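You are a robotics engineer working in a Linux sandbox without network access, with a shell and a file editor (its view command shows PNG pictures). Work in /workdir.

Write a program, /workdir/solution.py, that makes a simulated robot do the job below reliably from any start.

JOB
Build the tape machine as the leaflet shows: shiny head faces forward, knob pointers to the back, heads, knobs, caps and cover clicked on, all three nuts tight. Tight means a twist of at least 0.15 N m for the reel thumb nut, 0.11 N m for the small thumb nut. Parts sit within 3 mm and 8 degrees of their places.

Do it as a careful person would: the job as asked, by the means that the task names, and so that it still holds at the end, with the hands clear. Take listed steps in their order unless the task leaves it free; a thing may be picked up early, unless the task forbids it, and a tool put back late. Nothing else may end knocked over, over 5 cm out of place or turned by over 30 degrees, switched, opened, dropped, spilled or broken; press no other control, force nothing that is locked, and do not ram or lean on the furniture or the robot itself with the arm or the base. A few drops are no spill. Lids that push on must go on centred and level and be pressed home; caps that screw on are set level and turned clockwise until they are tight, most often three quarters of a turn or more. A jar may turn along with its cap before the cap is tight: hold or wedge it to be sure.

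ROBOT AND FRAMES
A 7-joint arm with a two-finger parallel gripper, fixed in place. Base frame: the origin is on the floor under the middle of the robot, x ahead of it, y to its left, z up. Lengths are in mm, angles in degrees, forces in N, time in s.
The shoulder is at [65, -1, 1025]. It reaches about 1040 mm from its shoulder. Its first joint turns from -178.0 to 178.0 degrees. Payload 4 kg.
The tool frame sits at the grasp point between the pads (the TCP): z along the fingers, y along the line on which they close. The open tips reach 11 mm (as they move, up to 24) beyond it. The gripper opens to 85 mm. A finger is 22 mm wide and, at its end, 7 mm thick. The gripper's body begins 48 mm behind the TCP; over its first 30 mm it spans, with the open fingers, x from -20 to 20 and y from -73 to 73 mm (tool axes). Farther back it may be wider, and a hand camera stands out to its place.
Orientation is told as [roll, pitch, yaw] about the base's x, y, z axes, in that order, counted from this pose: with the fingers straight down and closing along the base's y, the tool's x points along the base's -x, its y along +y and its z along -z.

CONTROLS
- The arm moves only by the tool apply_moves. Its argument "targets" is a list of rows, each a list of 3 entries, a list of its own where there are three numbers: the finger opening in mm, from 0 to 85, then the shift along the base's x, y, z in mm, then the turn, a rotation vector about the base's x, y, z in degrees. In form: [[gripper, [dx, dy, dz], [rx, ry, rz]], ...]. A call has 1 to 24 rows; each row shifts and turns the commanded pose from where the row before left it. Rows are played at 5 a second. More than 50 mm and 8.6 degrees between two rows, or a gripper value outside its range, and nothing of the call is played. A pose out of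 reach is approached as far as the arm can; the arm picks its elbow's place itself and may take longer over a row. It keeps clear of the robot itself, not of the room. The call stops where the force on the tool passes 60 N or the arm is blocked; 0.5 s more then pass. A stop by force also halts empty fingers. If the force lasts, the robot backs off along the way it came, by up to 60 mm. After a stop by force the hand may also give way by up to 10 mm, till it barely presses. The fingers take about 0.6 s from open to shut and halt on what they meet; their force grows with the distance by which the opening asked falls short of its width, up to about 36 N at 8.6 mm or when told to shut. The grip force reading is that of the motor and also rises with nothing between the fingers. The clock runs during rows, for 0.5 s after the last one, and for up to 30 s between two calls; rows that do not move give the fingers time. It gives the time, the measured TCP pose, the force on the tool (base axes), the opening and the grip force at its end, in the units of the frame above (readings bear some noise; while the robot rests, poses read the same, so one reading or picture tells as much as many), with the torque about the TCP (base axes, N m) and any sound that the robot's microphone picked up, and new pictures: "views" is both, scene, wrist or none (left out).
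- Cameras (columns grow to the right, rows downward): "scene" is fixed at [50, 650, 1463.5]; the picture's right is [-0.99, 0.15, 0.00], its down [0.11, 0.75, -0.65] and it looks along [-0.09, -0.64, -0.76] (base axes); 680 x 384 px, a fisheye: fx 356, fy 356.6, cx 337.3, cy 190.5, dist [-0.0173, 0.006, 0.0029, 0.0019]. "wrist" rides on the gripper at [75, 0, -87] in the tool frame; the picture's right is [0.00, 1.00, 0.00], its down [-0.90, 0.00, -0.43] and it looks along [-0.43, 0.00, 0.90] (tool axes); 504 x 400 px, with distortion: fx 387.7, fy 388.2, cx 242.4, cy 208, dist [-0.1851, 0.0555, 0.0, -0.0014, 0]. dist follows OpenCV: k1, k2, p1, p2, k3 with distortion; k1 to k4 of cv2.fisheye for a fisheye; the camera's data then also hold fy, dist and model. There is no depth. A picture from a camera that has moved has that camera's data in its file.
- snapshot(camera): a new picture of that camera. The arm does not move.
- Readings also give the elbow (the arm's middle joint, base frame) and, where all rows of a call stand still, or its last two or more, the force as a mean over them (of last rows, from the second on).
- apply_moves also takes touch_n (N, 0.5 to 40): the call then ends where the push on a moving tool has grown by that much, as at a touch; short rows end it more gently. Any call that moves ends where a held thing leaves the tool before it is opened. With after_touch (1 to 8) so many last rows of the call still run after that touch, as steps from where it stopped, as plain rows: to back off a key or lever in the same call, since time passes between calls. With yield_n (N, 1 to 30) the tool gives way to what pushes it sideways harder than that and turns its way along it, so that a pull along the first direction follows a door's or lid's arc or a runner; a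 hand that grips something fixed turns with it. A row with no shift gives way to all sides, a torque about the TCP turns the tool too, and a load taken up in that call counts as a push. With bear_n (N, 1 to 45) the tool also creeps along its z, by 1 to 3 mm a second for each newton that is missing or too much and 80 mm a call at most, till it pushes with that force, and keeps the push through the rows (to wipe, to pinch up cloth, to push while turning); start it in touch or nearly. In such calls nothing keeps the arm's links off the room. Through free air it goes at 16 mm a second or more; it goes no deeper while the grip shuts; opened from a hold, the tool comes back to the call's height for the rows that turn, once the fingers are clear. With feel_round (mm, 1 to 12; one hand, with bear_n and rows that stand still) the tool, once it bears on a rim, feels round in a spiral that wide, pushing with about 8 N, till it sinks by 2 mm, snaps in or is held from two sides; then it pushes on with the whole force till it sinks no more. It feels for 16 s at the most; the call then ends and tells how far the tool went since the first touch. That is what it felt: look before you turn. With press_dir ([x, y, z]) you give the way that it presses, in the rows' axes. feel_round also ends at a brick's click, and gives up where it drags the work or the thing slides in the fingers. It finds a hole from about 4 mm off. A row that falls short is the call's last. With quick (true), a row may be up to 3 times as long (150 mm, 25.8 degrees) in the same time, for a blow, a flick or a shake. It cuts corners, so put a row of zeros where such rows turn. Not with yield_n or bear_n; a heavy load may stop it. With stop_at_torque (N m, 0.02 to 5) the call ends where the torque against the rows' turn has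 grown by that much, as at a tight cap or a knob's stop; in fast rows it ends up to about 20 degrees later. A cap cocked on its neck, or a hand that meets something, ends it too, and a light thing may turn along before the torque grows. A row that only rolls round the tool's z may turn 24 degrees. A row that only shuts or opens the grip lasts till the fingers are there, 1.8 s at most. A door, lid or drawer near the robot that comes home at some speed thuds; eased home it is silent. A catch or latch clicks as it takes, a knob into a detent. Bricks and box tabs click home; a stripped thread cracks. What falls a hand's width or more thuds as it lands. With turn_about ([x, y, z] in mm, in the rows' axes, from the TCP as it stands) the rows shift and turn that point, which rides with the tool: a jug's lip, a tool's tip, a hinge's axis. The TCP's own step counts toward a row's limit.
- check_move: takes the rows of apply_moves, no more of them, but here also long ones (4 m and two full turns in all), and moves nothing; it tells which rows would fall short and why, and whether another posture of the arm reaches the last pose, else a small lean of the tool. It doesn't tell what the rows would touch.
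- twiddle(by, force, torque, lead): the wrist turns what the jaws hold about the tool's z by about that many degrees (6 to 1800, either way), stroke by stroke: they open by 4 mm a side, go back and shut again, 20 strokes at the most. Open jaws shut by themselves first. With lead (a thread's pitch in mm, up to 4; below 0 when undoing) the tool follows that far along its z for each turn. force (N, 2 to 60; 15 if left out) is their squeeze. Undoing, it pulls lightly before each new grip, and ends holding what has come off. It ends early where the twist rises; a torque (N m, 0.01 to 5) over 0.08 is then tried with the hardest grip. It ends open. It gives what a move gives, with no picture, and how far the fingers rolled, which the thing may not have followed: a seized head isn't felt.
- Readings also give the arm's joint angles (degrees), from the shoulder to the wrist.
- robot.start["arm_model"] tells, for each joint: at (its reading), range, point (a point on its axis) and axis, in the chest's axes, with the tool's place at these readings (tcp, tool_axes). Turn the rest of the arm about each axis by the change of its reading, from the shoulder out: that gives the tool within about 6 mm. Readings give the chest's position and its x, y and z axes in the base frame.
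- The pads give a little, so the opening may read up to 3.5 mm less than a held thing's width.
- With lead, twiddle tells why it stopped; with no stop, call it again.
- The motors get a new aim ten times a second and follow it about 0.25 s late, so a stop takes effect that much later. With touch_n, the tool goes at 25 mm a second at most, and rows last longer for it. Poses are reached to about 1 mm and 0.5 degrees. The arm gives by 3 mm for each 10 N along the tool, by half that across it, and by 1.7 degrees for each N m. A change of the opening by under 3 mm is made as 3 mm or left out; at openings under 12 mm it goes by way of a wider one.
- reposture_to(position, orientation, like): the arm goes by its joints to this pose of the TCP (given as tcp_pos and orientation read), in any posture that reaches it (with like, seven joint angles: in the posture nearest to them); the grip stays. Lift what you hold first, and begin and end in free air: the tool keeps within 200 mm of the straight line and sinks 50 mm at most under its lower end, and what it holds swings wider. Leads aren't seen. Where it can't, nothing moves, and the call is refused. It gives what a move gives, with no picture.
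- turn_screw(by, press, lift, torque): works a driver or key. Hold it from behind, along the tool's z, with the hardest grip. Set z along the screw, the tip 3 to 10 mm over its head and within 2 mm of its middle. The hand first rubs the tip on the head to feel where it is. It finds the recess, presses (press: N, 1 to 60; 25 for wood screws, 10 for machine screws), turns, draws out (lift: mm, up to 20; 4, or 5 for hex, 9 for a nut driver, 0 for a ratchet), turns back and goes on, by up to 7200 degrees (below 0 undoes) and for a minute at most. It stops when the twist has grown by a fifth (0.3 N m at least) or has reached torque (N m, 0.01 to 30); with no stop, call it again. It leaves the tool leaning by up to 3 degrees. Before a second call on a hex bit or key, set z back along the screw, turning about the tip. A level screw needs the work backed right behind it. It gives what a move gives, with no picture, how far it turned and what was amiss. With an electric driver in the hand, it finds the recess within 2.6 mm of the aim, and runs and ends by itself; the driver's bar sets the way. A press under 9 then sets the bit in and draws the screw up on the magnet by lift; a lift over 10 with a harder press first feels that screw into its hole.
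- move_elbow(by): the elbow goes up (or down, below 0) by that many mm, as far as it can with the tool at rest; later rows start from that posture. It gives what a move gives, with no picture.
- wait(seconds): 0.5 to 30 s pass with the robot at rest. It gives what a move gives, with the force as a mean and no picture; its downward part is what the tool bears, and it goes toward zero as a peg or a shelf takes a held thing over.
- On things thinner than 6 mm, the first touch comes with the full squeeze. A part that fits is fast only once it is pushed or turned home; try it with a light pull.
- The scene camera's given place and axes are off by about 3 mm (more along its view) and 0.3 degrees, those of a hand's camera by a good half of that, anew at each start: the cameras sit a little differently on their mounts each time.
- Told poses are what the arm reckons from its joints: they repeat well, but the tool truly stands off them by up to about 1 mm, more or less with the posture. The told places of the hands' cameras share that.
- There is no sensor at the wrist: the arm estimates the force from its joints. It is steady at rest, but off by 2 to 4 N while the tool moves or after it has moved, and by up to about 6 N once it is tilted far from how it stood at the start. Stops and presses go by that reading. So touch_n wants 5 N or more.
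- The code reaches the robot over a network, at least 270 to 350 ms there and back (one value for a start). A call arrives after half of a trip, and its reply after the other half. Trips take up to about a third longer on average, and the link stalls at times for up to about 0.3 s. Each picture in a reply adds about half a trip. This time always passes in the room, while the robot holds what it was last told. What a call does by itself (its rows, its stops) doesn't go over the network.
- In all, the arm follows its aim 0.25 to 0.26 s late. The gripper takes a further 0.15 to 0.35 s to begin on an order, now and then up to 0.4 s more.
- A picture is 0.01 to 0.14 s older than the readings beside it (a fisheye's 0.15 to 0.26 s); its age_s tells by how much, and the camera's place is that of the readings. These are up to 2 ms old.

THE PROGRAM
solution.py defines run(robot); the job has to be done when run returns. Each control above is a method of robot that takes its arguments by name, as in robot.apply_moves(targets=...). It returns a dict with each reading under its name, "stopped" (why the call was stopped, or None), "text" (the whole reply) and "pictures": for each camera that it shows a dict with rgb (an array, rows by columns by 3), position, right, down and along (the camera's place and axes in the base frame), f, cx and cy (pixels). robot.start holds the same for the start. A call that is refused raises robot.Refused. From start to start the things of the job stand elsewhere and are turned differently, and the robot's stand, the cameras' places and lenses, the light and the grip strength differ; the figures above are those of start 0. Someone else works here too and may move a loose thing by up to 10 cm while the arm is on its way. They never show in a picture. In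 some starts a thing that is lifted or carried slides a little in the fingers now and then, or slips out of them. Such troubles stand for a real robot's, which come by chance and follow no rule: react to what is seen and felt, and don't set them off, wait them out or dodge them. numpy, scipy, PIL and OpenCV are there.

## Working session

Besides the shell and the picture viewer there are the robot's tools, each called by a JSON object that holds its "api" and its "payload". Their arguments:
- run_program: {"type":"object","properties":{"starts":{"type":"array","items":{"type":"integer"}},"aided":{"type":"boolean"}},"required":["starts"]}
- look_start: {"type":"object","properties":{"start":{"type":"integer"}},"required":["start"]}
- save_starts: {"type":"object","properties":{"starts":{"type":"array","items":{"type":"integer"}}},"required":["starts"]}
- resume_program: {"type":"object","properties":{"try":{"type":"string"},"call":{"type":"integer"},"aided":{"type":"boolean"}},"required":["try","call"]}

Start 0 reads:
t: 0.0
tcp_pos: [-38.2, 374.3, 1080.5]
orientation: [0.0, 0.0, 0.0]
force: [0.0, 0.0, 0.0]
torque: [0.0, 0.0, 0.0]
gripper_width: 85.0
finger_force: 0.2
joint angles: [84.1, 12.1, -25.6, 87.8, 5.2, 81.3, 70.0]
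elbow: [75.1, 84.2, 1437.1]
chest position: [0.1, -0.1, 1024.9]
chest axes: [[1.0, 0.0004, 0.0], [-0.0004, 1.0, 0.0], [0.0, 0.0, 1.0]]
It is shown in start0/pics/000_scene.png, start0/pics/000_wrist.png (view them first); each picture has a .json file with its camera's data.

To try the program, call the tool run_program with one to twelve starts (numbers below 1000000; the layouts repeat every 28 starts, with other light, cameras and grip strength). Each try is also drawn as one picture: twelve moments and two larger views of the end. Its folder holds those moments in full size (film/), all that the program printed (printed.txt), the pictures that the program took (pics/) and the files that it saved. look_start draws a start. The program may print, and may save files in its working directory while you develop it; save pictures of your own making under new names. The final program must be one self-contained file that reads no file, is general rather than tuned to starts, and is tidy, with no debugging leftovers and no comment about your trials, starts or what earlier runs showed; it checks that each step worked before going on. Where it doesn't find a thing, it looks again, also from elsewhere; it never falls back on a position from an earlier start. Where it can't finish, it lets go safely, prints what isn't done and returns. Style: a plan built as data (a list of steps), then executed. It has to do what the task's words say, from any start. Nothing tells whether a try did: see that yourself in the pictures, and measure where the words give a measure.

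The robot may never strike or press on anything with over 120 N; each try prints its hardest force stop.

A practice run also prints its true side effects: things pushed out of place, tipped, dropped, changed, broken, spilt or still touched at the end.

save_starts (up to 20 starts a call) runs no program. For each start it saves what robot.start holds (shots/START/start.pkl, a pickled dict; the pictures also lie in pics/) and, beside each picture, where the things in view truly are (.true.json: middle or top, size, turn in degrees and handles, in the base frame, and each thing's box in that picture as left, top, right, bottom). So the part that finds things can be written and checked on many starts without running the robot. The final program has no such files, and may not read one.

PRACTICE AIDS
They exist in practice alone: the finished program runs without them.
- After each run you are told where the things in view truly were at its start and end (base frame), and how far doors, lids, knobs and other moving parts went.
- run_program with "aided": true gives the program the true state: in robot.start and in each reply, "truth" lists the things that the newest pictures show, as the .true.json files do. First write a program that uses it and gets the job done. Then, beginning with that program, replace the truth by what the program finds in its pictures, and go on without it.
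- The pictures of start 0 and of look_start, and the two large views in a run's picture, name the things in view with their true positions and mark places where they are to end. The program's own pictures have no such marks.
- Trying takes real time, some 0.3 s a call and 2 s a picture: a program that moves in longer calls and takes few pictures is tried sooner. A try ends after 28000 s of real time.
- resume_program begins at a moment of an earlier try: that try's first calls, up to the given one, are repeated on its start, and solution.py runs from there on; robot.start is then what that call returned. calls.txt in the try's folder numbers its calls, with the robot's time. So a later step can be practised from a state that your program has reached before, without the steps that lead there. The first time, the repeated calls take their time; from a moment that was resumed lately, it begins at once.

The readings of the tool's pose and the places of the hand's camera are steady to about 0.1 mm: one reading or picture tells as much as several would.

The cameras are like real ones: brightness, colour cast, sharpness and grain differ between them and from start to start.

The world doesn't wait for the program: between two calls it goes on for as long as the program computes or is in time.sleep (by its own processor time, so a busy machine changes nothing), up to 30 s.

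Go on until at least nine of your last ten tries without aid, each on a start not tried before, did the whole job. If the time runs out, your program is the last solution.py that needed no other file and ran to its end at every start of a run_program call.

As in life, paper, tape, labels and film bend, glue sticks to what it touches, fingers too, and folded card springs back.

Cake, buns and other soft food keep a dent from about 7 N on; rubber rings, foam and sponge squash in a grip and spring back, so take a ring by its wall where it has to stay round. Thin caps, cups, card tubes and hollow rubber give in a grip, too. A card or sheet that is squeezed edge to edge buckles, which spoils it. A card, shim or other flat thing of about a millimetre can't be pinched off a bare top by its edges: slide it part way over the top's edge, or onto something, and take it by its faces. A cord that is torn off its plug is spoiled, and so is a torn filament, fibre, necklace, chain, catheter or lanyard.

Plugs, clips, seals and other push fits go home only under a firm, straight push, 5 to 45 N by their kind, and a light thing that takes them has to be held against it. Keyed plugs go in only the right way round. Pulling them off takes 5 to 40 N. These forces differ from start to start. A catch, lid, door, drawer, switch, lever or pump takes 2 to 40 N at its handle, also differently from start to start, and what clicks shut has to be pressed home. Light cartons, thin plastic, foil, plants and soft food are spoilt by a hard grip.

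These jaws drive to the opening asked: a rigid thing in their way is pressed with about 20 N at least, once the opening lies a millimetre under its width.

```bash
cd /workdir; ls -laR . | head -60; cat start0/pics/*.json; nproc; free -g; python3 -c "import cv2, numpy, scipy; print(cv2.__version__, numpy.__version__, scipy.__version__)"
```

```text
.:
total 16
drwxr-xr-x  4 agent agent 4096 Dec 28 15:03 .
drwxr-xr-x 22 root  root  4096 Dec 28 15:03 ..
drwxr-xr-x  2 agent agent 4096 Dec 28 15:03 pics
drwxr-xr-x  3 agent agent 4096 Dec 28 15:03 start0

./pics:
total 8
drwxr-xr-x 2 agent agent 4096 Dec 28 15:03 .
drwxr-xr-x 4 agent agent 4096 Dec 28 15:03 ..

./start0:
total 12
drwxr-xr-x 3 agent agent 4096 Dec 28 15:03 .
drwxr-xr-x 4 agent agent 4096 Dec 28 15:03 ..
drwxr-xr-x 2 agent agent 4096 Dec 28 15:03 pics

./start0/pics:
total 628
drwxr-xr-x 2 agent agent   4096 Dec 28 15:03 .
drwxr-xr-x 3 agent agent   4096 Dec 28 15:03 ..
-rw-r--r-- 1 agent agent    268 Jan  1  1970 000_scene.json
-rw-r--r-- 1 agent agent 370331 Jan  1  1970 000_scene.png
-rw-r--r-- 1 agent agent    270 Jan  1  1970 000_wrist.json
-rw-r--r-- 1 agent agent 253252 Jan  1  1970 000_wrist.png
{"position": [50.0, 650.0, 1463.5], "right": [-0.9893, 0.146, 0.0], "down": [0.1113, 0.754, -0.6474], "along": [-0.0945, -0.6404, -0.7622], "f": 356.0, "cx": 337.3, "cy": 190.5, "fy": 356.6, "dist": [-0.0173, 0.006, 0.0029, 0.0019], "model": "fisheye", "age_s": 0.237}{"position": [-114.1, 374.3, 1168.3], "right": [0.0004, 1.0, 0.0003], "down": [0.9028, -0.0004, 0.4302], "along": [0.4302, 0.0002, -0.9028], "f": 387.7, "cx": 242.4, "cy": 208.0, "fy": 388.2, "dist": [-0.1851, 0.0555, 0.0, -0.0014, 0], "model": "radial", "age_s": 0.043}2
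               total        used        free      shared  buff/cache   available
Mem:               3           0           3           0           0           3
Swap:              0           0           0
4.12.0 2.3.5 1.16.1
```

View /workdir/start0/pics/000_scene.png

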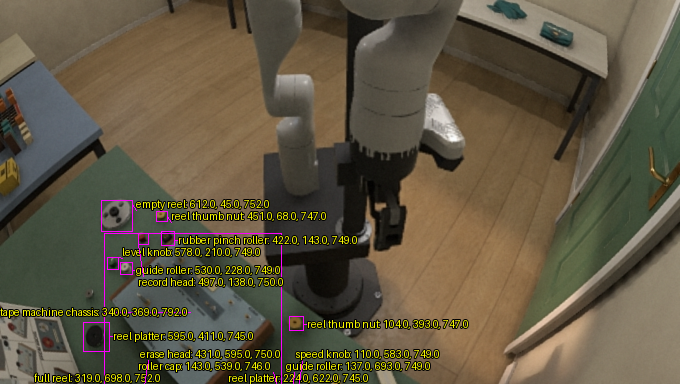

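View /workdir/start0/pics/000_wrist.png

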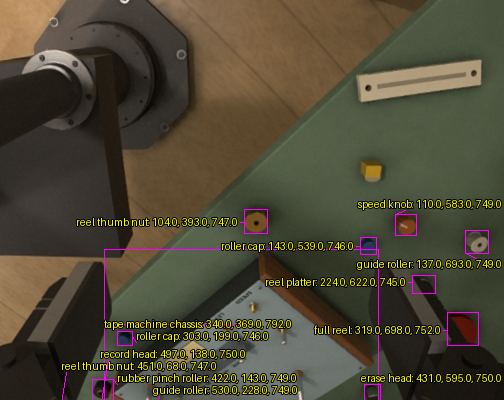

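{"api": "save_starts", "payload": {"starts": [0,1,2,3,4,5,6,7,8,9,10,11,12,13,14,15,16,17,18,19]}}

```text
shots/0: start.pkl, pics/000_scene.true.json, pics/000_wrist.true.json
shots/1: start.pkl, pics/000_scene.true.json, pics/000_wrist.true.json
shots/2: start.pkl, pics/000_scene.true.json, pics/000_wrist.true.json
shots/3: start.pkl, pics/000_scene.true.json, pics/000_wrist.true.json
shots/4: start.pkl, pics/000_scene.true.json, pics/000_wrist.true.json
shots/5: start.pkl, pics/000_scene.true.json, pics/000_wrist.true.json
shots/6: start.pkl, pics/000_scene.true.json, pics/000_wrist.true.json
shots/7: start.pkl, pics/000_scene.true.json, pics/000_wrist.true.json
shots/8: start.pkl, pics/000_scene.true.json, pics/000_wrist.true.json
shots/9: start.pkl, pics/000_scene.true.json, pics/000_wrist.true.json
shots/10: start.pkl, pics/000_scene.true.json, pics/000_wrist.true.json
shots/11: start.pkl, pics/000_scene.true.json, pics/000_wrist.true.json
shots/12: start.pkl, pics/000_scene.true.json, pics/000_wrist.true.json
shots/13: start.pkl, pics/000_scene.true.json, pics/000_wrist.true.json
shots/14: start.pkl, pics/000_scene.true.json, pics/000_wrist.true.json
shots/15: start.pkl, pics/000_scene.true.json, pics/000_wrist.true.json
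shots/16: start.pkl, pics/000_scene.true.json, pics/000_wrist.true.json
shots/17: start.pkl, pics/000_scene.true.json, pics/000_wrist.true.json
shots/18: start.pkl, pics/000_scene.true.json, pics/000_wrist.true.json
shots/19: start.pkl, pics/000_scene.true.json, pics/000_wrist.true.json
```

{"api": "look_start", "payload": {"start": 1}}

```text
t: 0.0
tcp_pos: [416.6, 195.3, 1033.0]
orientation: [0.0, -0.1, 0.0]
force: [0.0, 0.0, 0.0]
torque: [0.0, 0.0, 0.0]
gripper_width: 85.2
finger_force: 0.1
joint angles: [0.5, 18.3, -38.0, 91.2, 11.6, 74.4, 139.8]
elbow: [189.0, -5.9, 1425.0]
chest position: [-0.1, -0.1, 1024.9]
chest axes: [[1.0, 0.0004, 0.0], [-0.0004, 1.0, 0.0], [0.0, 0.0, 1.0]]
pictures: runs/002_start1/pics/000_scene.png, runs/002_start1/pics/000_wrist.png
```

```bash
cd /workdir; ls; ls shots/0 shots/0/pics; cat shots/0/pics/000_scene.true.json; echo; cat shots/0/pics/000_wrist.true.json; python3 -c "
import pickle
d=pickle.load(open('shots/0/start.pkl','rb'))
for k,v in d.items():
    if k!='pictures': print(k, v)
for k,v in d['pictures'].items():
    print(k,{a:(b if a!='rgb' else b.shape) for a,b in v.items()})
"
```

```text
pics
runs
shots
start0
shots/0:
pics
start.pkl

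shots/0/pics:
000_scene.json
000_scene.png
000_scene.true.json
000_wrist.json
000_wrist.png
000_wrist.true.json
{"time_s": 0.0, "things": [{"name": "tape machine chassis", "centre": [340.0, 369.0, 792.0], "size": [324.0, 224.0, 104.0], "yaw": -45.0, "tilt": 0, "foot_top_z": [740.0, 844.0], "box": [104, 233, 281, 414]}, {"name": "reel platter", "centre": [224.0, 622.0, 745.0], "size": [56.0, 56.0, 10.0], "yaw": 84.0, "tilt": 0, "foot_top_z": [740.0, 750.0], "box": [228, 420, 263, 450]}, {"name": "full reel", "centre": [319.0, 698.0, 752.0], "size": [102.0, 102.0, 24.0], "yaw": -142.0, "tilt": 0, "foot_top_z": [740.0, 764.0], "box": [167, 439, 235, 501]}, {"name": "guide roller", "centre": [137.0, 693.0, 749.0], "size": [24.0, 23.0, 18.0], "yaw": 154.0, "tilt": 0, "foot_top_z": [740.0, 758.0], "box": [286, 461, 302, 474]}, {"name": "reel platter", "centre": [595.0, 411.0, 745.0], "size": [56.0, 56.0, 10.0], "yaw": 101.0, "tilt": 0, "foot_top_z": [740.0, 750.0], "box": [83, 322, 109, 351]}, {"name": "empty reel", "centre": [612.0, 45.0, 752.0], "size": [102.0, 102.0, 24.0], "yaw": -83.0, "tilt": 0, "foot_top_z": [740.0, 764.0], "box": [101, 200, 132, 231]}, {"name": "guide roller", "centre": [530.0, 228.0, 749.0], "size": [24.0, 23.0, 18.0], "yaw": -142.0, "tilt": 0, "foot_top_z": [740.0, 758.0], "box": [120, 262, 132, 274]}, {"name": "rubber pinch roller", "centre": [422.0, 143.0, 749.0], "size": [29.0, 29.0, 18.0], "yaw": -58.0, "tilt": 0, "foot_top_z": [740.0, 758.0], "box": [161, 231, 174, 245]}, {"name": "reel thumb nut", "centre": [104.0, 393.0, 747.0], "size": [27.0, 26.0, 15.0], "yaw": -75.0, "tilt": 0, "foot_top_z": [740.0, 755.0], "box": [289, 316, 303, 330]}, {"name": "roller cap", "centre": [143.0, 539.0, 746.0], "size": [18.0, 18.0, 12.0], "yaw": -80.0, "tilt":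 0, "foot_top_z": [740.0, 752.0], "box": [277, 388, 289, 398]}, {"name": "speed knob", "centre": [110.0, 583.0, 749.0], "size": [22.0, 22.0, 18.0], "yaw": 155.0, "tilt": 0, "foot_top_z": [740.0, 758.0], "box": [296, 407, 309, 418]}, {"name": "reel thumb nut", "centre": [451.0, 68.0, 747.0], "size": [27.0, 26.0, 15.0], "yaw": -17.0, "tilt": 0, "foot_top_z": [740.0, 755.0], "box": [156, 211, 167, 221]}, {"name": "roller cap", "centre": [303.0, 199.0, 746.0], "size": [18.0, 18.0, 12.0], "yaw": -80.0, "tilt": 0, "foot_top_z": [740.0, 752.0]}, {"name": "level knob", "centre": [578.0, 210.0, 749.0], "size": [22.0, 22.0, 18.0], "yaw": 152.0, "tilt": 0, "foot_top_z": [740.0, 758.0], "box": [107, 257, 118, 269]}, {"name": "erase head", "centre": [431.0, 595.0, 750.0], "size": [18.0, 19.0, 20.0], "yaw": -83.0, "tilt": 0, "foot_top_z": [740.0, 760.0], "box": [140, 411, 156, 425]}, {"name": "record head", "centre": [497.0, 138.0, 750.0], "size": [18.0, 19.0, 20.0], "yaw": 23.0, "tilt": 0, "foot_top_z": [740.0, 760.0], "box": [138, 233, 148, 244]}]}
{"time_s": 0.0, "things": [{"name": "tape machine chassis", "centre": [340.0, 369.0, 792.0], "size": [324.0, 224.0, 104.0], "yaw": -45.0, "tilt": 0, "foot_top_z": [740.0, 844.0], "box": [104, 249, 378, 429]}, {"name": "reel platter", "centre": [224.0, 622.0, 745.0], "size": [56.0, 56.0, 10.0], "yaw": 84.0, "tilt": 0, "foot_top_z": [740.0, 750.0], "box": [412, 275, 435, 293]}, {"name": "full reel", "centre": [319.0, 698.0, 752.0], "size": [102.0, 102.0, 24.0], "yaw": -142.0, "tilt": 0, "foot_top_z": [740.0, 764.0], "box": [447, 312, 478, 345]}, {"name": "guide roller", "centre": [137.0, 693.0, 749.0], "size": [24.0, 23.0, 18.0], "yaw": 154.0, "tilt": 0, "foot_top_z": [740.0, 758.0], "box": [465, 230, 488, 253]}, {"name": "reel platter", "centre":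 [595.0, 411.0, 745.0], "size": [56.0, 56.0, 10.0], "yaw": 101.0, "tilt": 0, "foot_top_z": [740.0, 750.0]}, {"name": "empty reel", "centre": [612.0, 45.0, 752.0], "size": [102.0, 102.0, 24.0], "yaw": -83.0, "tilt": 0, "foot_top_z": [740.0, 764.0]}, {"name": "guide roller", "centre": [530.0, 228.0, 749.0], "size": [24.0, 23.0, 18.0], "yaw": -142.0, "tilt": 0, "foot_top_z": [740.0, 758.0], "box": [153, 424, 166, 431]}, {"name": "rubber pinch roller", "centre": [422.0, 143.0, 749.0], "size": [29.0, 29.0, 18.0], "yaw": -58.0, "tilt": 0, "foot_top_z": [740.0, 758.0], "box": [92, 379, 113, 400]}, {"name": "reel thumb nut", "centre": [104.0, 393.0, 747.0], "size": [27.0, 26.0, 15.0], "yaw": -75.0, "tilt": 0, "foot_top_z": [740.0, 755.0], "box": [244, 209, 267, 233]}, {"name": "roller cap", "centre": [143.0, 539.0, 746.0], "size": [18.0, 18.0, 12.0], "yaw": -80.0, "tilt": 0, "foot_top_z": [740.0, 752.0], "box": [360, 237, 376, 254]}, {"name": "speed knob", "centre": [110.0, 583.0, 749.0], "size": [22.0, 22.0, 18.0], "yaw": 155.0, "tilt": 0, "foot_top_z": [740.0, 758.0], "box": [395, 214, 416, 235]}, {"name": "reel thumb nut", "centre": [451.0, 68.0, 747.0], "size": [27.0, 26.0, 15.0], "yaw": -17.0, "tilt": 0, "foot_top_z": [740.0, 755.0], "box": [61, 403, 71, 406]}, {"name": "roller cap", "centre": [303.0, 199.0, 746.0], "size": [18.0, 18.0, 12.0], "yaw": -80.0, "tilt": 0, "foot_top_z": [740.0, 752.0], "box": [117, 331, 132, 345]}, {"name": "level knob", "centre": [578.0, 210.0, 749.0], "size": [22.0, 22.0, 18.0], "yaw": 152.0, "tilt": 0, "foot_top_z": [740.0, 758.0]}, {"name": "erase head", "centre": [431.0, 595.0, 750.0], "size": [18.0, 19.0, 20.0], "yaw": -83.0, "tilt": 0, "foot_top_z": [740.0, 760.0], "box": [364, 384, 380, 402]}, {"name": "record head", "centre": [497.0, 138.0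, 750.0], "size": [18.0, 19.0, 20.0], "yaw": 23.0, "tilt": 0, "foot_top_z": [740.0, 760.0], "box": [100, 408, 117, 426]}]}stopped None
text t: 0.0
tcp_pos: [-38.2, 374.3, 1080.5]
orientation: [0.0, 0.0, 0.0]
force: [0.0, 0.0, 0.0]
torque: [0.0, 0.0, 0.0]
gripper_width: 85.0
finger_force: 0.2
joint angles: [84.1, 12.1, -25.6, 87.8, 5.2, 81.3, 70.0]
elbow: [75.1, 84.2, 1437.1]
chest position: [0.1, -0.1, 1024.9]
chest axes: [[1.0, 0.0004, 0.0], [-0.0004, 1.0, 0.0], [0.0, 0.0, 1.0]]
t 0.0
tcp_pos [-38.2, 374.3, 1080.5]
orientation [0.0, 0.0, 0.0]
force [0.0, 0.0, 0.0]
torque [0.0, 0.0, 0.0]
gripper_width 85.0
finger_force 0.2
joint angles [84.1, 12.1, -25.6, 87.8, 5.2, 81.3, 70.0]
elbow [75.1, 84.2, 1437.1]
chest position [0.1, -0.1, 1024.9]
chest axes [[1.0, 0.0004, 0.0], [-0.0004, 1.0, 0.0], [0.0, 0.0, 1.0]]
arm_model {'at': [84.1, 12.09, -25.62, 87.79, 5.24, 81.3, 69.99], 'range': [[-175.0, 175.0], [-126.0, 126.0], [-175.0, 175.0], [2.0, 145.0], [-175.0, 175.0], [-117.0, 117.0], [-175.0, 175.0]], 'point': [[60.0, 0.0, -128.4], [65.3, -0.6, 0.0], [76.2, 42.6, 205.7], [74.7, 84.3, 412.0], [-1.8, 275.8, 381.1], [-37.8, 374.2, 365.2], [-38.0, 374.2, 197.7]], 'axis': [[0.0, 0.0, 1.0], [-0.9947, 0.1028, 0.0], [-0.0215, -0.2083, -0.9778], [-0.9404, -0.3279, 0.0905], [0.3384, -0.9288, 0.1509], [-0.9396, -0.3423, 0.0003], [0.0004, -0.0003, 1.0]], 'slides': [False, False, False, False, False, False, False], 'tcp': [-38.1, 374.2, 55.7], 'tool_axes': [[-1.0, 0.0, 0.0004], [0.0, 1.0, 0.0003], [-0.0004, 0.0003, -1.0]]}
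scene {'position': array([  50. ,  650. , 1463.5]), 'right': array([-0.9893,  0.146 ,  0.    ]), 'down': array([ 0.1113,  0.754 , -0.6474]), 'along': array([-0.0945, -0.6404, -0.7622]), 'f': 356.0, 'cx': 337.3, 'cy': 190.5, 'fy': 356.6, 'dist': array([-0.0173,  0.006 ,  0.0029,  0.0019]), 'model': 'fisheye', 'age_s': 0.237, 'rgb': (384, 680, 3)}
wrist {'position': array([-114.1,  374.3, 1168.3]), 'right': array([4.e-04, 1.e+00, 3.e-04]), 'down': array([ 9.028e-01, -4.000e-04,  4.302e-01]), 'along': array([ 4.302e-01,  2.000e-04, -9.028e-01]), 'f': 387.7, 'cx': 242.4, 'cy': 208.0, 'fy': 388.2, 'dist': array([-0.1851,  0.0555,  0.    , -0.0014,  0.    ]), 'model': 'radial', 'age_s': 0.043, 'rgb': (400, 504, 3)}
```

View /workdir/runs/002_start1/pics/000_scene.png

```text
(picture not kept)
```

View /workdir/runs/002_start1/pics/000_wrist.png

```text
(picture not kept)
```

{"api": "save_starts", "payload": {"starts": [20,21,22,23,24,25,26,27]}}

```text
shots/20: start.pkl, pics/000_scene.true.json, pics/000_wrist.true.json
shots/21: start.pkl, pics/000_scene.true.json, pics/000_wrist.true.json
shots/22: start.pkl, pics/000_scene.true.json, pics/000_wrist.true.json
shots/23: start.pkl, pics/000_scene.true.json, pics/000_wrist.true.json
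shots/24: start.pkl, pics/000_scene.true.json, pics/000_wrist.true.json
shots/25: start.pkl, pics/000_scene.true.json, pics/000_wrist.true.json
shots/26: start.pkl, pics/000_scene.true.json, pics/000_wrist.true.json
shots/27: start.pkl, pics/000_scene.true.json, pics/000_wrist.true.json
```

```bash
cd /workdir; mkdir -p tools; cat > tools/stats.py <<'E'
import json,pickle,glob,numpy as np
for s in range(28):
    try: d=pickle.load(open(f'shots/{s}/start.pkl','rb'))
    except: continue
    T=json.load(open(f'shots/{s}/pics/000_scene.true.json'))['things']
    c=[t for t in T if 'chassis' in t['name']]
    print(s,'tcp',d['tcp_pos'],d['orientation'],'chest',d['chest position'],'n',len(T),[ (t['centre'],t['yaw'],t['foot_top_z']) for t in c], 'cam',d['pictures']['scene']['position'],d['pictures']['scene']['along'],'f',d['pictures']['wrist']['f'])
E
python3 tools/stats.py
```

```text
0 tcp [-38.2, 374.3, 1080.5] [0.0, 0.0, 0.0] chest [0.1, -0.1, 1024.9] n 16 [([340.0, 369.0, 792.0], -45.0, [740.0, 844.0])] cam [  50.   650.  1463.5] [-0.0945 -0.6404 -0.7622] f 387.7
1 tcp [416.6, 195.3, 1033.0] [0.0, -0.1, 0.0] chest [-0.1, -0.1, 1024.9] n 16 [([461.0, 440.0, 792.0], 134.0, [740.0, 844.0])] cam [  50.   650.  1303.5] [ 0.9412 -0.1242 -0.3142] f 387.7
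2 tcp [525.5, 138.8, 1094.0] [0.0, 0.0, 0.1] chest [0.0, -0.1, 1024.9] n 16 [([305.0, 470.0, 792.0], -45.0, [740.0, 844.0])] cam [ 400.   650.  1463.5] [-0.4829  0.0829 -0.8718] f 387.7
3 tcp [369.5, 273.6, 1040.5] [0.0, 0.0, 0.0] chest [0.1, 0.1, 1024.7] n 16 [([341.0, 458.0, 792.0], -46.0, [740.0, 844.0])] cam [ 220.   650.  1463.5] [ 0.4176  0.2346 -0.8778] f 387.7
4 tcp [251.9, 384.3, 1027.4] [0.0, 0.0, 0.1] chest [-0.1, 0.2, 1024.7] n 16 [([466.0, 366.0, 792.0], 140.0, [740.0, 844.0])] cam [ 400.  -500.  1463.5] [ 0.1833  0.334  -0.9246] f 387.7
5 tcp [458.4, -36.2, 1042.6] [0.0, 0.0, 0.0] chest [-0.2, -0.1, 1024.9] n 16 [([453.0, -29.0, 792.0], -88.0, [740.0, 844.0])] cam [ 220.   650.  1303.5] [ 0.7075 -0.498  -0.5014] f 387.7
6 tcp [451.5, -86.5, 1090.4] [0.0, 0.0, 0.0] chest [-0.1, 0.1, 1024.7] n 16 [([462.0, 121.0, 792.0], 85.0, [740.0, 844.0])] cam [ 220.   500.  1463.5] [ 0.2002  0.0645 -0.9776] f 387.7
7 tcp [360.1, -285.7, 1029.8] [0.0, 0.0, 0.0] chest [0.1, 0.0, 1024.8] n 16 [([327.0, -347.0, 792.0], 46.0, [740.0, 844.0])] cam [ 220.  -650.  1303.5] [ 0.2589 -0.1041 -0.9603] f 387.7
8 tcp [126.5, 354.9, 1107.5] [0.1, 0.0, 0.0] chest [-0.2, 0.2, 1024.7] n 16 [([414.0, 371.0, 792.0], -45.0, [740.0, 844.0])] cam [ 400.  -500.  1463.5] [ 0.5153  0.4624 -0.7216] f 387.7
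9 tcp [475.5, -118.2, 1088.9] [0.0, 0.0, 0.1] chest [0.1, -0.0, 1024.7] n 16 [([507.0, 188.0, 792.0], -88.0, [740.0, 844.0])] cam [ 400.   500.  1303.5] [ 0.1041 -0.6616 -0.7426] f 387.7
10 tcp [335.3, 314.6, 1012.5] [-0.1, 0.0, 0.1] chest [-0.0, 0.0, 1024.7] n 16 [([338.0, 378.0, 792.0], -45.0, [740.0, 844.0])] cam [  50.   650.  1303.5] [ 0.0303 -0.501  -0.8649] f 387.7
11 tcp [498.5, -8.8, 1062.2] [0.0, 0.0, 0.0] chest [0.2, 0.1, 1024.8] n 16 [([455.0, -30.0, 792.0], -90.0, [740.0, 844.0])] cam [ 220.  -650.  1463.5] [ 0.3034  0.5728 -0.7615] f 387.7
12 tcp [450.9, 88.9, 1096.7] [0.0, 0.1, 0.1] chest [-0.2, -0.0, 1024.9] n 16 [([321.0, 479.0, 792.0], -139.0, [740.0, 844.0])] cam [ 220.   650.  1463.5] [ 0.3173 -0.5324 -0.7848] f 387.7
13 tcp [437.5, -141.1, 1093.3] [0.0, 0.0, 0.0] chest [-0.1, 0.0, 1024.9] n 16 [([533.0, -64.0, 792.0], -7.0, [740.0, 844.0])] cam [  50.  -650.  1463.5] [ 0.1038  0.8262 -0.5538] f 387.7
14 tcp [304.6, 344.0, 1093.5] [-0.1, 0.0, 0.0] chest [0.0, -0.0, 1024.9] n 16 [([509.0, 74.0, 792.0], -91.0, [740.0, 844.0])] cam [ 400.   500.  1303.5] [ 0.4711 -0.0918 -0.8773] f 387.7
15 tcp [463.0, -284.6, 1038.3] [-0.1, 0.1, -0.1] chest [-0.1, 0.0, 1024.8] n 15 [([505.0, 29.0, 792.0], -2.0, [740.0, 844.0])] cam [  50.  -500.  1303.5] [ 0.2919  0.9396 -0.1786] f 387.7
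16 tcp [361.5, 285.1, 1093.1] [0.0, 0.0, 0.0] chest [0.2, 0.2, 1024.8] n 15 [([352.0, 474.0, 792.0], -45.0, [740.0, 844.0])] cam [ 400.  -650.  1463.5] [-0.7229  0.4541 -0.5207] f 387.7
17 tcp [453.8, 140.5, 1097.5] [0.1, -0.1, 0.0] chest [0.0, 0.0, 1024.7] n 16 [([604.0, 99.0, 792.0], -87.0, [740.0, 844.0])] cam [ 220.   500.  1463.5] [ 0.8344 -0.3412 -0.4328] f 387.7
18 tcp [421.4, 184.1, 1092.7] [0.0, 0.0, 0.0] chest [0.0, 0.1, 1024.7] n 16 [([600.0, 115.0, 792.0], -91.0, [740.0, 844.0])] cam [  50.   500.  1303.5] [ 0.5608 -0.8153 -0.1443] f 387.7
19 tcp [395.9, -233.8, 1106.1] [0.0, 0.0, -0.1] chest [-0.0, 0.1, 1024.9] n 16 [([517.0, 0.0, 792.0], 3.0, [740.0, 844.0])] cam [  50.  -500.  1463.5] [ 0.7375 -0.035  -0.6744] f 387.7
20 tcp [290.2, -338.9, 1089.5] [-0.1, 0.1, 0.0] chest [0.0, 0.1, 1024.8] n 16 [([521.0, -27.0, 792.0], 167.0, [740.0, 844.0])] cam [ 400.  -500.  1303.5] [ 0.6018  0.6729 -0.4301] f 387.7
21 tcp [469.5, 273.8, 1017.6] [0.0, 0.0, 0.0] chest [0.1, 0.1, 1024.9] n 16 [([481.0, -22.0, 792.0], -90.0, [740.0, 844.0])] cam [ 220.   650.  1303.5] [ 0.7633 -0.6382 -0.1006] f 387.7
22 tcp [415.0, 236.0, 1086.0] [0.0, 0.0, 0.0] chest [0.0, -0.1, 1024.8] n 16 [([397.0, 372.0, 792.0], -45.0, [740.0, 844.0])] cam [ 220.   650.  1463.5] [ 0.7758 -0.1648 -0.6091] f 387.7
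23 tcp [345.7, -303.0, 1053.7] [0.0, 0.0, 0.0] chest [0.3, 0.0, 1024.8] n 16 [([336.0, -308.0, 792.0], -135.0, [740.0, 844.0])] cam [  50.  -500.  1303.5] [ 0.8686 -0.0223 -0.4949] f 387.7
24 tcp [-11.3, 376.4, 1097.9] [0.0, 0.0, 0.1] chest [-0.1, -0.1, 1024.8] n 16 [([385.0, 462.0, 792.0], -40.0, [740.0, 844.0])] cam [ 400.   650.  1463.5] [-0.148  -0.4669 -0.8718] f 387.7
25 tcp [187.3, 326.3, 1098.1] [0.0, 0.0, 0.0] chest [0.2, 0.0, 1024.8] n 16 [([378.0, 336.0, 792.0], -45.0, [740.0, 844.0])] cam [ 400.  -650.  1463.5] [-0.2661  0.3325 -0.9048] f 387.7
26 tcp [424.1, 50.9, 1066.7] [0.0, 0.0, 0.0] chest [0.1, 0.0, 1024.8] n 16 [([395.0, 382.0, 792.0], -43.0, [740.0, 844.0])] cam [ 220.   650.  1303.5] [ 0.1832 -0.5355 -0.8244] f 387.7
27 tcp [12.5, 376.1, 1059.3] [0.0, 0.0, 0.0] chest [0.1, 0.2, 1024.9] n 16 [([326.0, 437.0, 792.0], -44.0, [740.0, 844.0])] cam [ 400.  -500.  1463.5] [ 0.6679  0.5943 -0.448 ] f 387.7
```

```bash
cd /workdir; cat > tools/mont.py <<'E'
import pickle,numpy as np,cv2,sys
def mont(ims,cols):
    h=max(i.shape[0] for i in ims); w=max(i.shape[1] for i in ims)
    rows=(len(ims)+cols-1)//cols
    M=np.zeros((rows*h,cols*w,3),np.uint8)
    for k,i in enumerate(ims):
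        M[(k//cols)*h:(k//cols)*h+i.shape[0],(k%cols)*w:(k%cols)*w+i.shape[1]]=i
    return M
if __name__=='__main__':
    out=sys.argv[1]; cols=int(sys.argv[2]); sc=float(sys.argv[3])
    ims=[]
    for f in sys.argv[4:]:
        i=cv2.imread(f); i=cv2.resize(i,None,fx=sc,fy=sc,interpolation=cv2.INTER_AREA if sc<1 else cv2.INTER_CUBIC)
        cv2.putText(i,'/'.join(f.split('/')[-3::2])[-28:],(3,12),0,0.4,(0,255,255),1)
        ims.append(i)
    cv2.imwrite(out,mont(ims,cols))
E
mkdir -p v; python3 tools/mont.py v/a.jpg 3 0.9 shots/{5,11,21,17,18,9,13,15,19,20,6,12}/pics/000_scene.png
```

```text
(no output)
```

View /workdir/v/a.jpg

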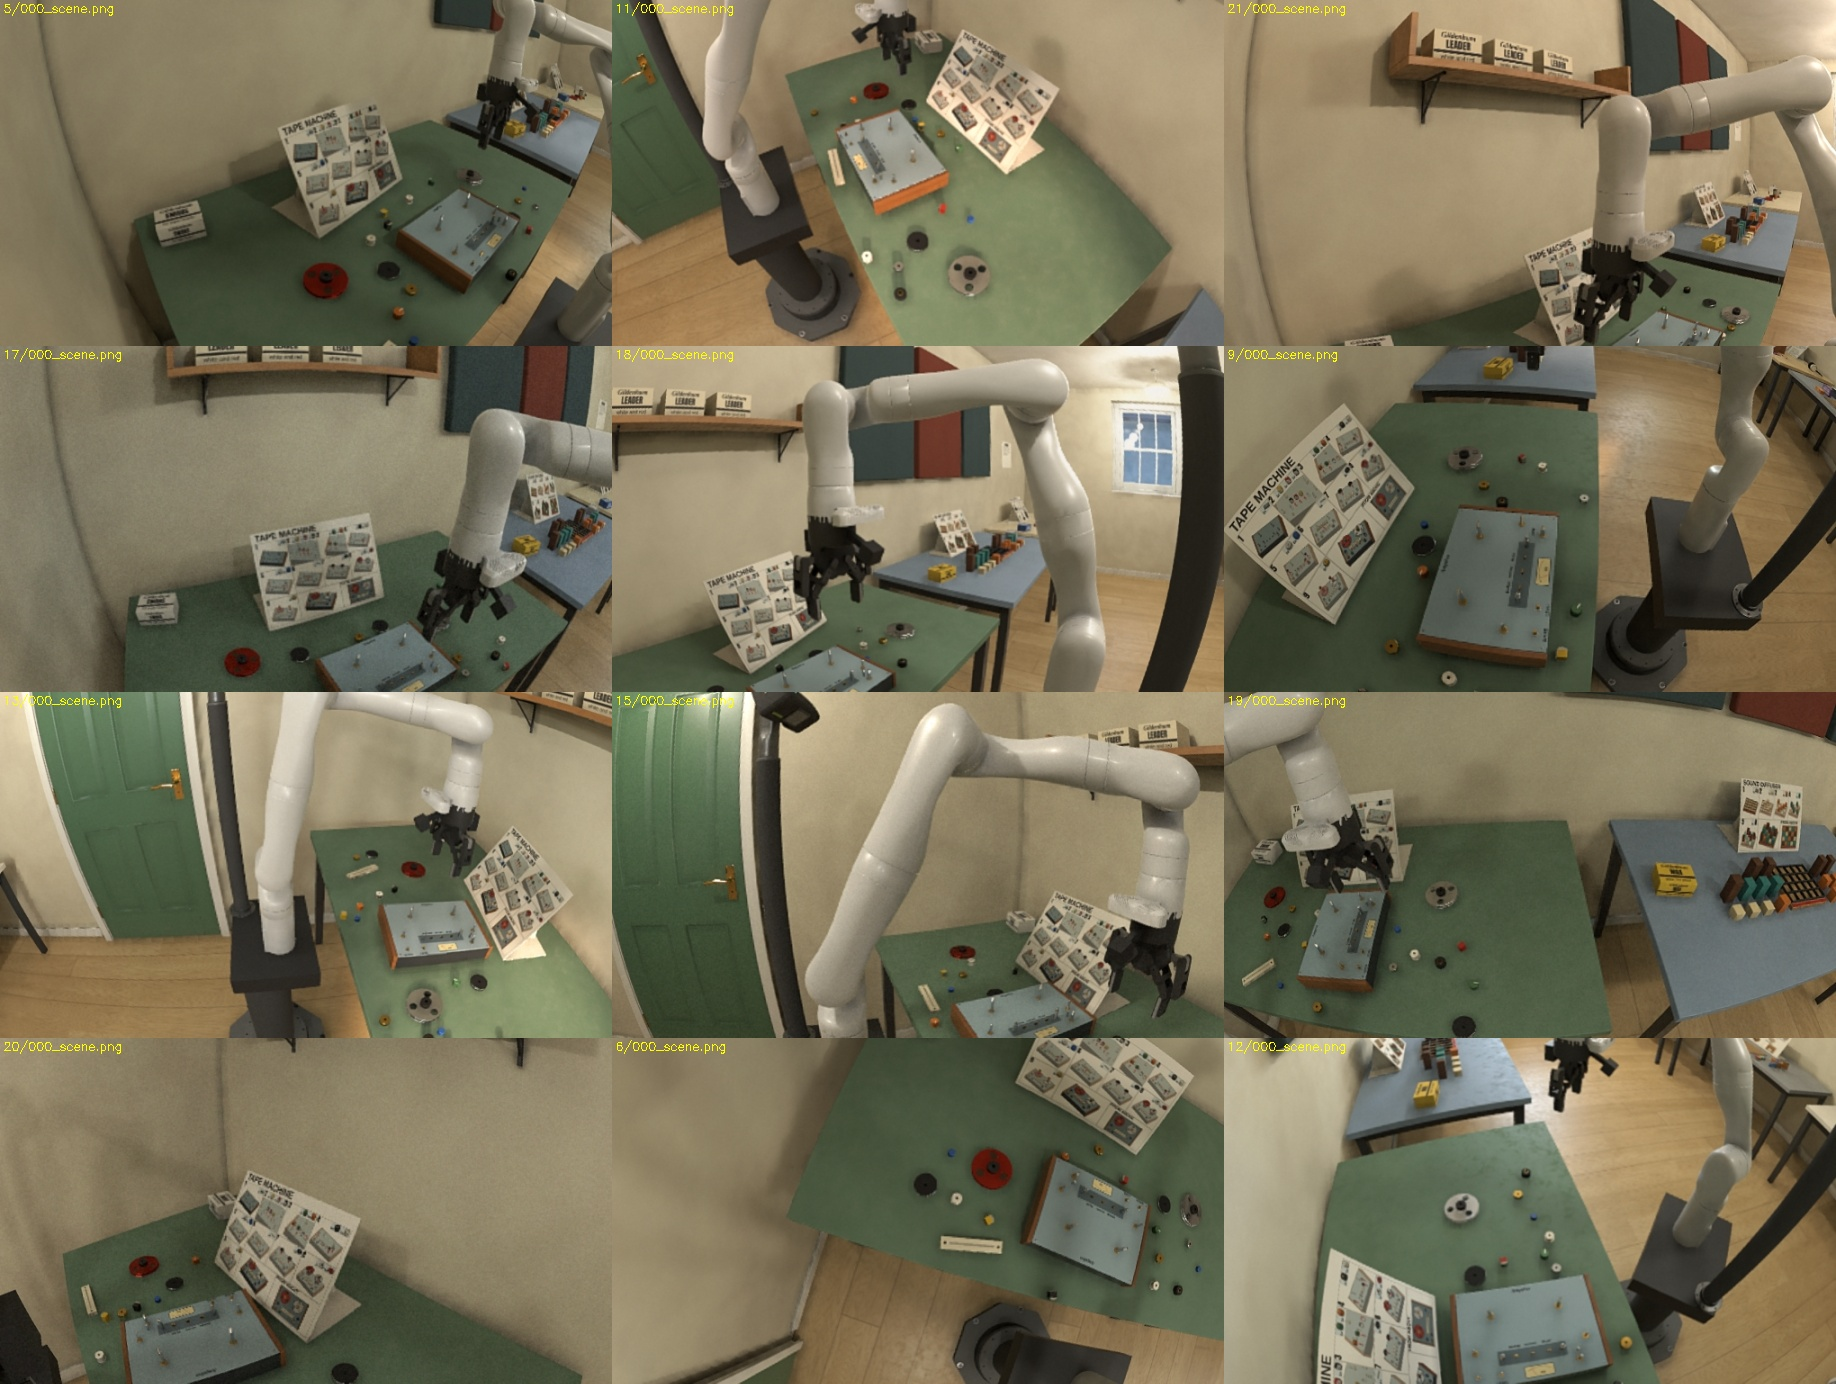

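```bash
cd /workdir; cat > tools/cam.py <<'E'
import numpy as np,cv2
def KD(c):
    K=np.array([[c['f'],0,c['cx']],[0,c.get('fy',c['f']),c['cy']],[0,0,1.]]); return K,np.array(c['dist'],float)
def axes(c): return np.array([c['right'],c['down'],c['along']],float)
def rays(c,px):
    K,D=KD(c); px=np.array(px,float).reshape(-1,1,2)
    u=cv2.fisheye.undistortPoints(px,K,D) if c['model']=='fisheye' else cv2.undistortPointsIter(px,K,D,None,None,(3,50,1e-8))
    u=u.reshape(-1,2); d=np.c_[u,np.ones(len(u))]@axes(c); return d/np.linalg.norm(d,axis=1)[:,None]
def onz(c,px,z):
    d=rays(c,px); p=np.array(c['position']); return p+d*((z-p[2])/d[:,2])[:,None]
def proj(c,P):
    K,D=KD(c); q=(np.array(P,float).reshape(-1,3)-c['position'])@axes(c).T
    if c['model']=='fisheye': return cv2.fisheye.projectPoints(q.reshape(-1,1,3),np.zeros(3),np.zeros(3),K,D)[0].reshape(-1,2)
    x=q[:,0]/q[:,2];y=q[:,1]/q[:,2];r=x*x+y*y;k=1+D[0]*r+D[1]*r*r+D[4]*r**3
    xd=x*k+2*D[2]*x*y+D[3]*(r+2*x*x); yd=y*k+D[2]*(r+2*y*y)+2*D[3]*x*y
    o=np.c_[K[0,0]*xd+K[0,2],K[1,1]*yd+K[1,2]]; o[(q[:,2]<=0)|(r>2)]=-1e3
    return o
E
cd tools; python3 -c "
from cam import *
import pickle
c=pickle.load(open('../shots/11/start.pkl','rb'))['pictures']['scene']
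print(onz(c,[(350,114),(437,191)],740))
for z in (900,950,1000,1050): print(onz(c,[(389,33),(498,91)],z))
"; python3 -c "
import json
for t in json.load(open('../shots/11/pics/000_scene.true.json'))['things']: print(t)"
```

```text
[[ 702.11638938  169.7885063   740.        ]
 [ 748.94181113 -235.28004591  740.        ]]
[[ 985.16381401  375.05929769  900.        ]
 [1082.10085953 -100.33768433  900.        ]]
[[ 917.26995297  284.10461289  950.        ]
 [1005.60566347 -149.10985076  950.        ]]
[[ 849.37609192  193.14992809 1000.        ]
 [ 929.11046742 -197.88201719 1000.        ]]
[[ 781.48223087  102.19524329 1050.        ]
 [ 852.61527137 -246.65418362 1050.        ]]
{'name': 'tape machine chassis', 'centre': [455.0, -30.0, 792.0], 'size': [324.0, 224.0, 104.0], 'yaw': -90.0, 'tilt': 0, 'foot_top_z': [740.0, 844.0], 'box': [248, 120, 375, 239]}
{'name': 'reel platter', 'centre': [638.0, 191.0, 745.0], 'size': [56.0, 56.0, 10.0], 'yaw': -128.0, 'tilt': 0, 'foot_top_z': [740.0, 750.0], 'box': [322, 111, 339, 123]}
{'name': 'full reel', 'centre': [567.0, 332.0, 752.0], 'size': [102.0, 102.0, 24.0], 'yaw': -139.0, 'tilt': 0, 'foot_top_z': [740.0, 764.0], 'box': [278, 92, 308, 111]}
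{'name': 'guide roller', 'centre': [435.0, 177.0, 749.0], 'size': [24.0, 23.0, 18.0], 'yaw': 79.0, 'tilt': 0, 'foot_top_z': [740.0, 758.0]}
{'name': 'reel platter', 'centre': [404.0, -312.0, 745.0], 'size': [56.0, 56.0, 10.0], 'yaw': -148.0, 'tilt': 0, 'foot_top_z': [740.0, 750.0], 'box': [328, 258, 353, 281]}
{'name': 'empty reel', 'centre': [469.0, -454.0, 752.0], 'size': [102.0, 102.0, 24.0], 'yaw': 145.0, 'tilt': 0, 'foot_top_z': [740.0, 764.0], 'box': [373, 283, 422, 330]}
{'name': 'guide roller', 'centre': [272.0, -295.0, 749.0], 'size': [24.0, 23.0, 18.0], 'yaw': -26.0, 'tilt': 0, 'foot_top_z': [740.0, 758.0], 'box': [277, 280, 290, 292]}
{'name': 'rubber pinch roller', 'centre': [302.0, -418.0, 749.0], 'size': [29.0, 29.0, 18.0], 'yaw': 64.0, 'tilt': 0, 'foot_top_z': [740.0, 758.0], 'box': [313, 319, 328, 335]}
{'name': 'roller cap', 'centre': [618.0, 106.0, 746.0], 'size': [18.0, 18.0, 12.0], 'yaw': -68.0, 'tilt': 0, 'foot_top_z': [740.0, 752.0]}
{'name': 'reel thumb nut', 'centre': [657.0, -3.0, 747.0], 'size': [27.0, 26.0, 15.0], 'yaw': -36.0, 'tilt': 0, 'foot_top_z': [740.0, 755.0]}
{'name': 'roller cap', 'centre': [559.0, -321.0, 746.0], 'size': [18.0, 18.0, 12.0], 'yaw': 113.0, 'tilt': 0, 'foot_top_z': [740.0, 752.0]}
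{'name': 'level knob', 'centre': [674.0, -87.0, 749.0], 'size': [22.0, 22.0, 18.0], 'yaw': 107.0, 'tilt': 0, 'foot_top_z': [740.0, 758.0]}
{'name': 'erase head', 'centre': [385.0, 187.0, 750.0], 'size': [18.0, 19.0, 20.0], 'yaw': 147.0, 'tilt': 0, 'foot_top_z': [740.0, 760.0]}
{'name': 'record head', 'centre': [508.0, -257.0, 750.0], 'size': [18.0, 19.0, 20.0], 'yaw': -136.0, 'tilt': 0, 'foot_top_z': [740.0, 760.0], 'box': [363, 227, 372, 238]}
{'name': 'playback head', 'centre': [617.0, 57.0, 750.0], 'size': [18.0, 19.0, 20.0], 'yaw': -21.0, 'tilt': 0, 'foot_top_z': [740.0, 760.0]}
{'name': 'small thumb nut', 'centre': [330.0, -353.0, 746.0], 'size': [23.0, 22.0, 13.0], 'yaw': 11.0, 'tilt': 0, 'foot_top_z': [740.0, 753.0], 'box': [313, 291, 325, 303]}
```

```bash
cd /workdir; mkdir -p dev; cat > dev/base.py <<'E'
import numpy as np, cv2, pickle
from scipy.spatial.transform import Rotation as Rot
R0=np.diag([-1.,1,-1])
CAM=np.array([75.,0,-87])
def rot(r=0,p=0,y=0): return Rot.from_euler('xyz',[r,p,y],degrees=True).as_matrix()
class A:
    def __init__(s,robot):
        s.r=robot; s.last=robot.start; s.sync(); s.g=min(85,s.last['gripper_width'])
    def sync(s):
        s.p=np.array(s.last['tcp_pos'],float); s.R=rot(*s.last['orientation'])
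    def go(s,p,R=None,g=None,step=45,rstep=8,rest=0,**kw):
        R=s.R if R is None else R; g=s.g if g is None else g
        d=np.array(p,float)-s.p; rv=Rot.from_matrix(R@s.R.T).as_rotvec(degrees=True)
        n=int(max(1,np.ceil(np.linalg.norm(d)/step),np.ceil(np.linalg.norm(rv)/rstep)))
        rows=[[float(g),list(d/n),list(rv/n)]]*n+[[float(g),[0,0,0],[0,0,0]]]*rest
        while rows:
            k=dict(kw)
            if len(rows)>24: k.pop('views',None)
            s.last=s.r.apply_moves(targets=rows[:24],**k); rows=rows[24:]
            if s.last['stopped']:
                print('STOP',s.last['stopped']); s.sync(); s.g=g; return s.last
        s.p=np.array(p,float); s.R=R; s.g=g
        return s.last
    def look(s,target,dist,tilt,yaw,**kw):
        R=rot(0,25.47-tilt,yaw); al=R@R0@np.array([-0.43,0,0.9028])
        c=np.array(target,float)-dist*al
        return s.go(c-R@R0@CAM,R,views='wrist',rest=2,**kw)
E
cat dev/base.py - > solution.py <<'E'
def run(robot):
    a=A(robot)
    c=np.array([795,-25,875.]); u=np.array([0.115,-0.993,0]); v=np.array([0.46,0.05,0.886])
    r=a.look(c,400,55,6.6); print(r['text'])
    for dv,dus in ((75,(-150,-50,50,150)),(-10,(150,50,-50,-150)),(-95,(-150,-50,50,150))):
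        for du in dus:
            a.look(c+du*u+dv*v,170,52 if dv>-50 else 45,6.6)
    a.go([450,-30,1050],rot())
    r=a.look([455,-30,800],330,0,0); print(r['text'])
    a.look([455,-30,800],330,30,0)
    for x,y in ((410,50),(410,-30),(410,-110),(500,-110),(500,50)):
        a.look([x,y,800],180,0,0)
        a.look([x,y,800],190,35,0)
E
```

```text
(no output)
```

{"api": "run_program", "payload": {"starts": [11], "aided": true}}

```text
start 11: the program ran to its end; ended at 58 s after 26 calls; force stops 0; side effects: none; picture: runs/004_start11/film.png
truly, at the start (base frame, mm): tape machine chassis middle [455.0, -30.0, 792.0], turned -90.0 degrees; reel platter middle [638.0, 191.0, 745.0], turned -128.0 degrees; full reel middle [567.0, 332.0, 752.0], turned -139.0 degrees; guide roller middle [435.0, 177.0, 749.0], turned 79.0 degrees; reel platter middle [404.0, -312.0, 745.0], turned -148.0 degrees; empty reel middle [469.0, -454.0, 752.0], turned 145.0 degrees; guide roller middle [272.0, -295.0, 749.0], turned -26.0 degrees; rubber pinch roller middle [302.0, -418.0, 749.0], turned 64.0 degrees; roller cap middle [618.0, 106.0, 746.0], turned -68.0 degrees; reel thumb nut middle [657.0, -3.0, 747.0], turned -36.0 degrees; roller cap middle [559.0, -321.0, 746.0], turned 113.0 degrees; level knob middle [674.0, -87.0, 749.0], turned 107.0 degrees; erase head middle [385.0, 187.0, 750.0], turned 147.0 degrees; record head middle [508.0, -257.0, 750.0], turned -136.0 degrees; playback head middle [617.0, 57.0, 750.0], turned -21.0 degrees; small thumb nut middle [330.0, -353.0, 746.0], turned 11.0 degrees
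truly, at the end (base frame, mm): tape machine chassis middle [455.0, -30.0, 792.0], turned -90.0 degrees; reel platter middle [638.0, 191.0, 745.0], turned -128.0 degrees; full reel middle [567.0, 332.0, 752.0], turned -139.0 degrees; guide roller middle [435.0, 177.0, 749.0], turned 79.0 degrees; reel platter middle [404.0, -312.0, 745.0], turned -148.0 degrees; empty reel middle [469.0, -454.0, 752.0], turned 145.0 degrees; guide roller middle [272.0, -295.0, 749.0], turned -26.0 degrees; rubber pinch roller middle [302.0, -418.0, 749.0], turned 64.0 degrees; roller cap middle [618.0, 106.0, 746.0], turned -68.0 degrees; reel thumb nut middle [657.0, -3.0, 747.0], turned -36.0 degrees; record head middle [508.0, -257.0, 750.0], turned -136.0 degrees; playback head middle [617.0, 57.0, 750.0], turned -21.0 degrees; small thumb nut middle [330.0, -353.0, 746.0], turned 11.0 degrees; head cover middle [303.0, 28.0, 745.0], turned -99.0 degrees; tape machine leaflet middle [820.0, -19.0, 873.0], turned -84.0 degrees
t: 1.9
tcp_pos: [577.0, -49.8, 1066.1]
orientation: [0.2, -29.5, 6.4]
force: [-1.3, -1.5, 1.8]
mean force: [-0.74, -1.54, 1.8]
torque: [0.18, 0.13, 0.37]
gripper_width: 85.0
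finger_force: 0.0
joint angles: [-63.0, 27.5, -77.0, 97.3, 35.3, 48.8, 164.0]
elbow: [137.1, -173.0, 1401.0]
joints allow a turn about the tool's z of: [360.0, -30.0]
chest position: [0.2, 0.1, 1024.8]
chest axes: [[1.0, 0.0, 0.0], [0.0, 1.0, 0.0], [0.0, 0.0, 1.0]]
t: 31.8
tcp_pos: [481.9, -1.9, 1019.4]
orientation: [-0.1, 25.8, -0.2]
force: [-0.5, 1.0, -0.1]
mean force: [-0.16, 0.73, 0.07]
torque: [-0.14, -0.13, 0.28]
gripper_width: 85.0
finger_force: 0.1
joint angles: [-28.6, 54.5, -74.7, 64.3, 37.2, 115.0, 144.2]
elbow: [353.1, -170.9, 1274.1]
joints allow a turn about the tool's z of: [360.0, -30.0]
chest position: [0.2, 0.1, 1024.8]
chest axes: [[1.0, 0.0, 0.0], [0.0, 1.0, 0.0], [0.0, 0.0, 1.0]]
```

```bash
cd /workdir; ls runs/004_start11 runs/004_start11/pics; cat runs/004_start11/calls.txt | head -5; python3 tools/mont.py v/a.png 1 2.5 $(ls runs/004_start11/pics/*wrist.png | sed -n 2p)
```

```text
runs/004_start11:
calls.txt
film
film.png
pics
printed.txt
solution.py

runs/004_start11/pics:
000_scene.json
000_scene.png
000_wrist.json
000_wrist.png
001_wrist.json
001_wrist.png
002_wrist.json
002_wrist.png
003_wrist.json
003_wrist.png
005_wrist.json
005_wrist.png
006_wrist.json
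006_wrist.png
007_wrist.json
007_wrist.png
009_wrist.json
009_wrist.png
010_wrist.json
010_wrist.png
011_wrist.json
011_wrist.png
013_wrist.json
013_wrist.png
014_wrist.json
014_wrist.png
015_wrist.json
015_wrist.png
017_wrist.json
017_wrist.png
019_wrist.json
019_wrist.png
021_wrist.json
021_wrist.png
022_wrist.json
022_wrist.png
023_wrist.json
023_wrist.png
025_wrist.json
025_wrist.png
026_wrist.json
026_wrist.png
027_wrist.json
027_wrist.png
029_wrist.json
029_wrist.png
030_wrist.json
030_wrist.png
031_wrist.json
031_wrist.png
033_wrist.json
033_wrist.png
034_wrist.json
034_wrist.png
1 1.9 s apply_moves
2 4.7 s apply_moves
3 6.6 s apply_moves
4 8.7 s apply_moves
5 11.3 s apply_moves
```

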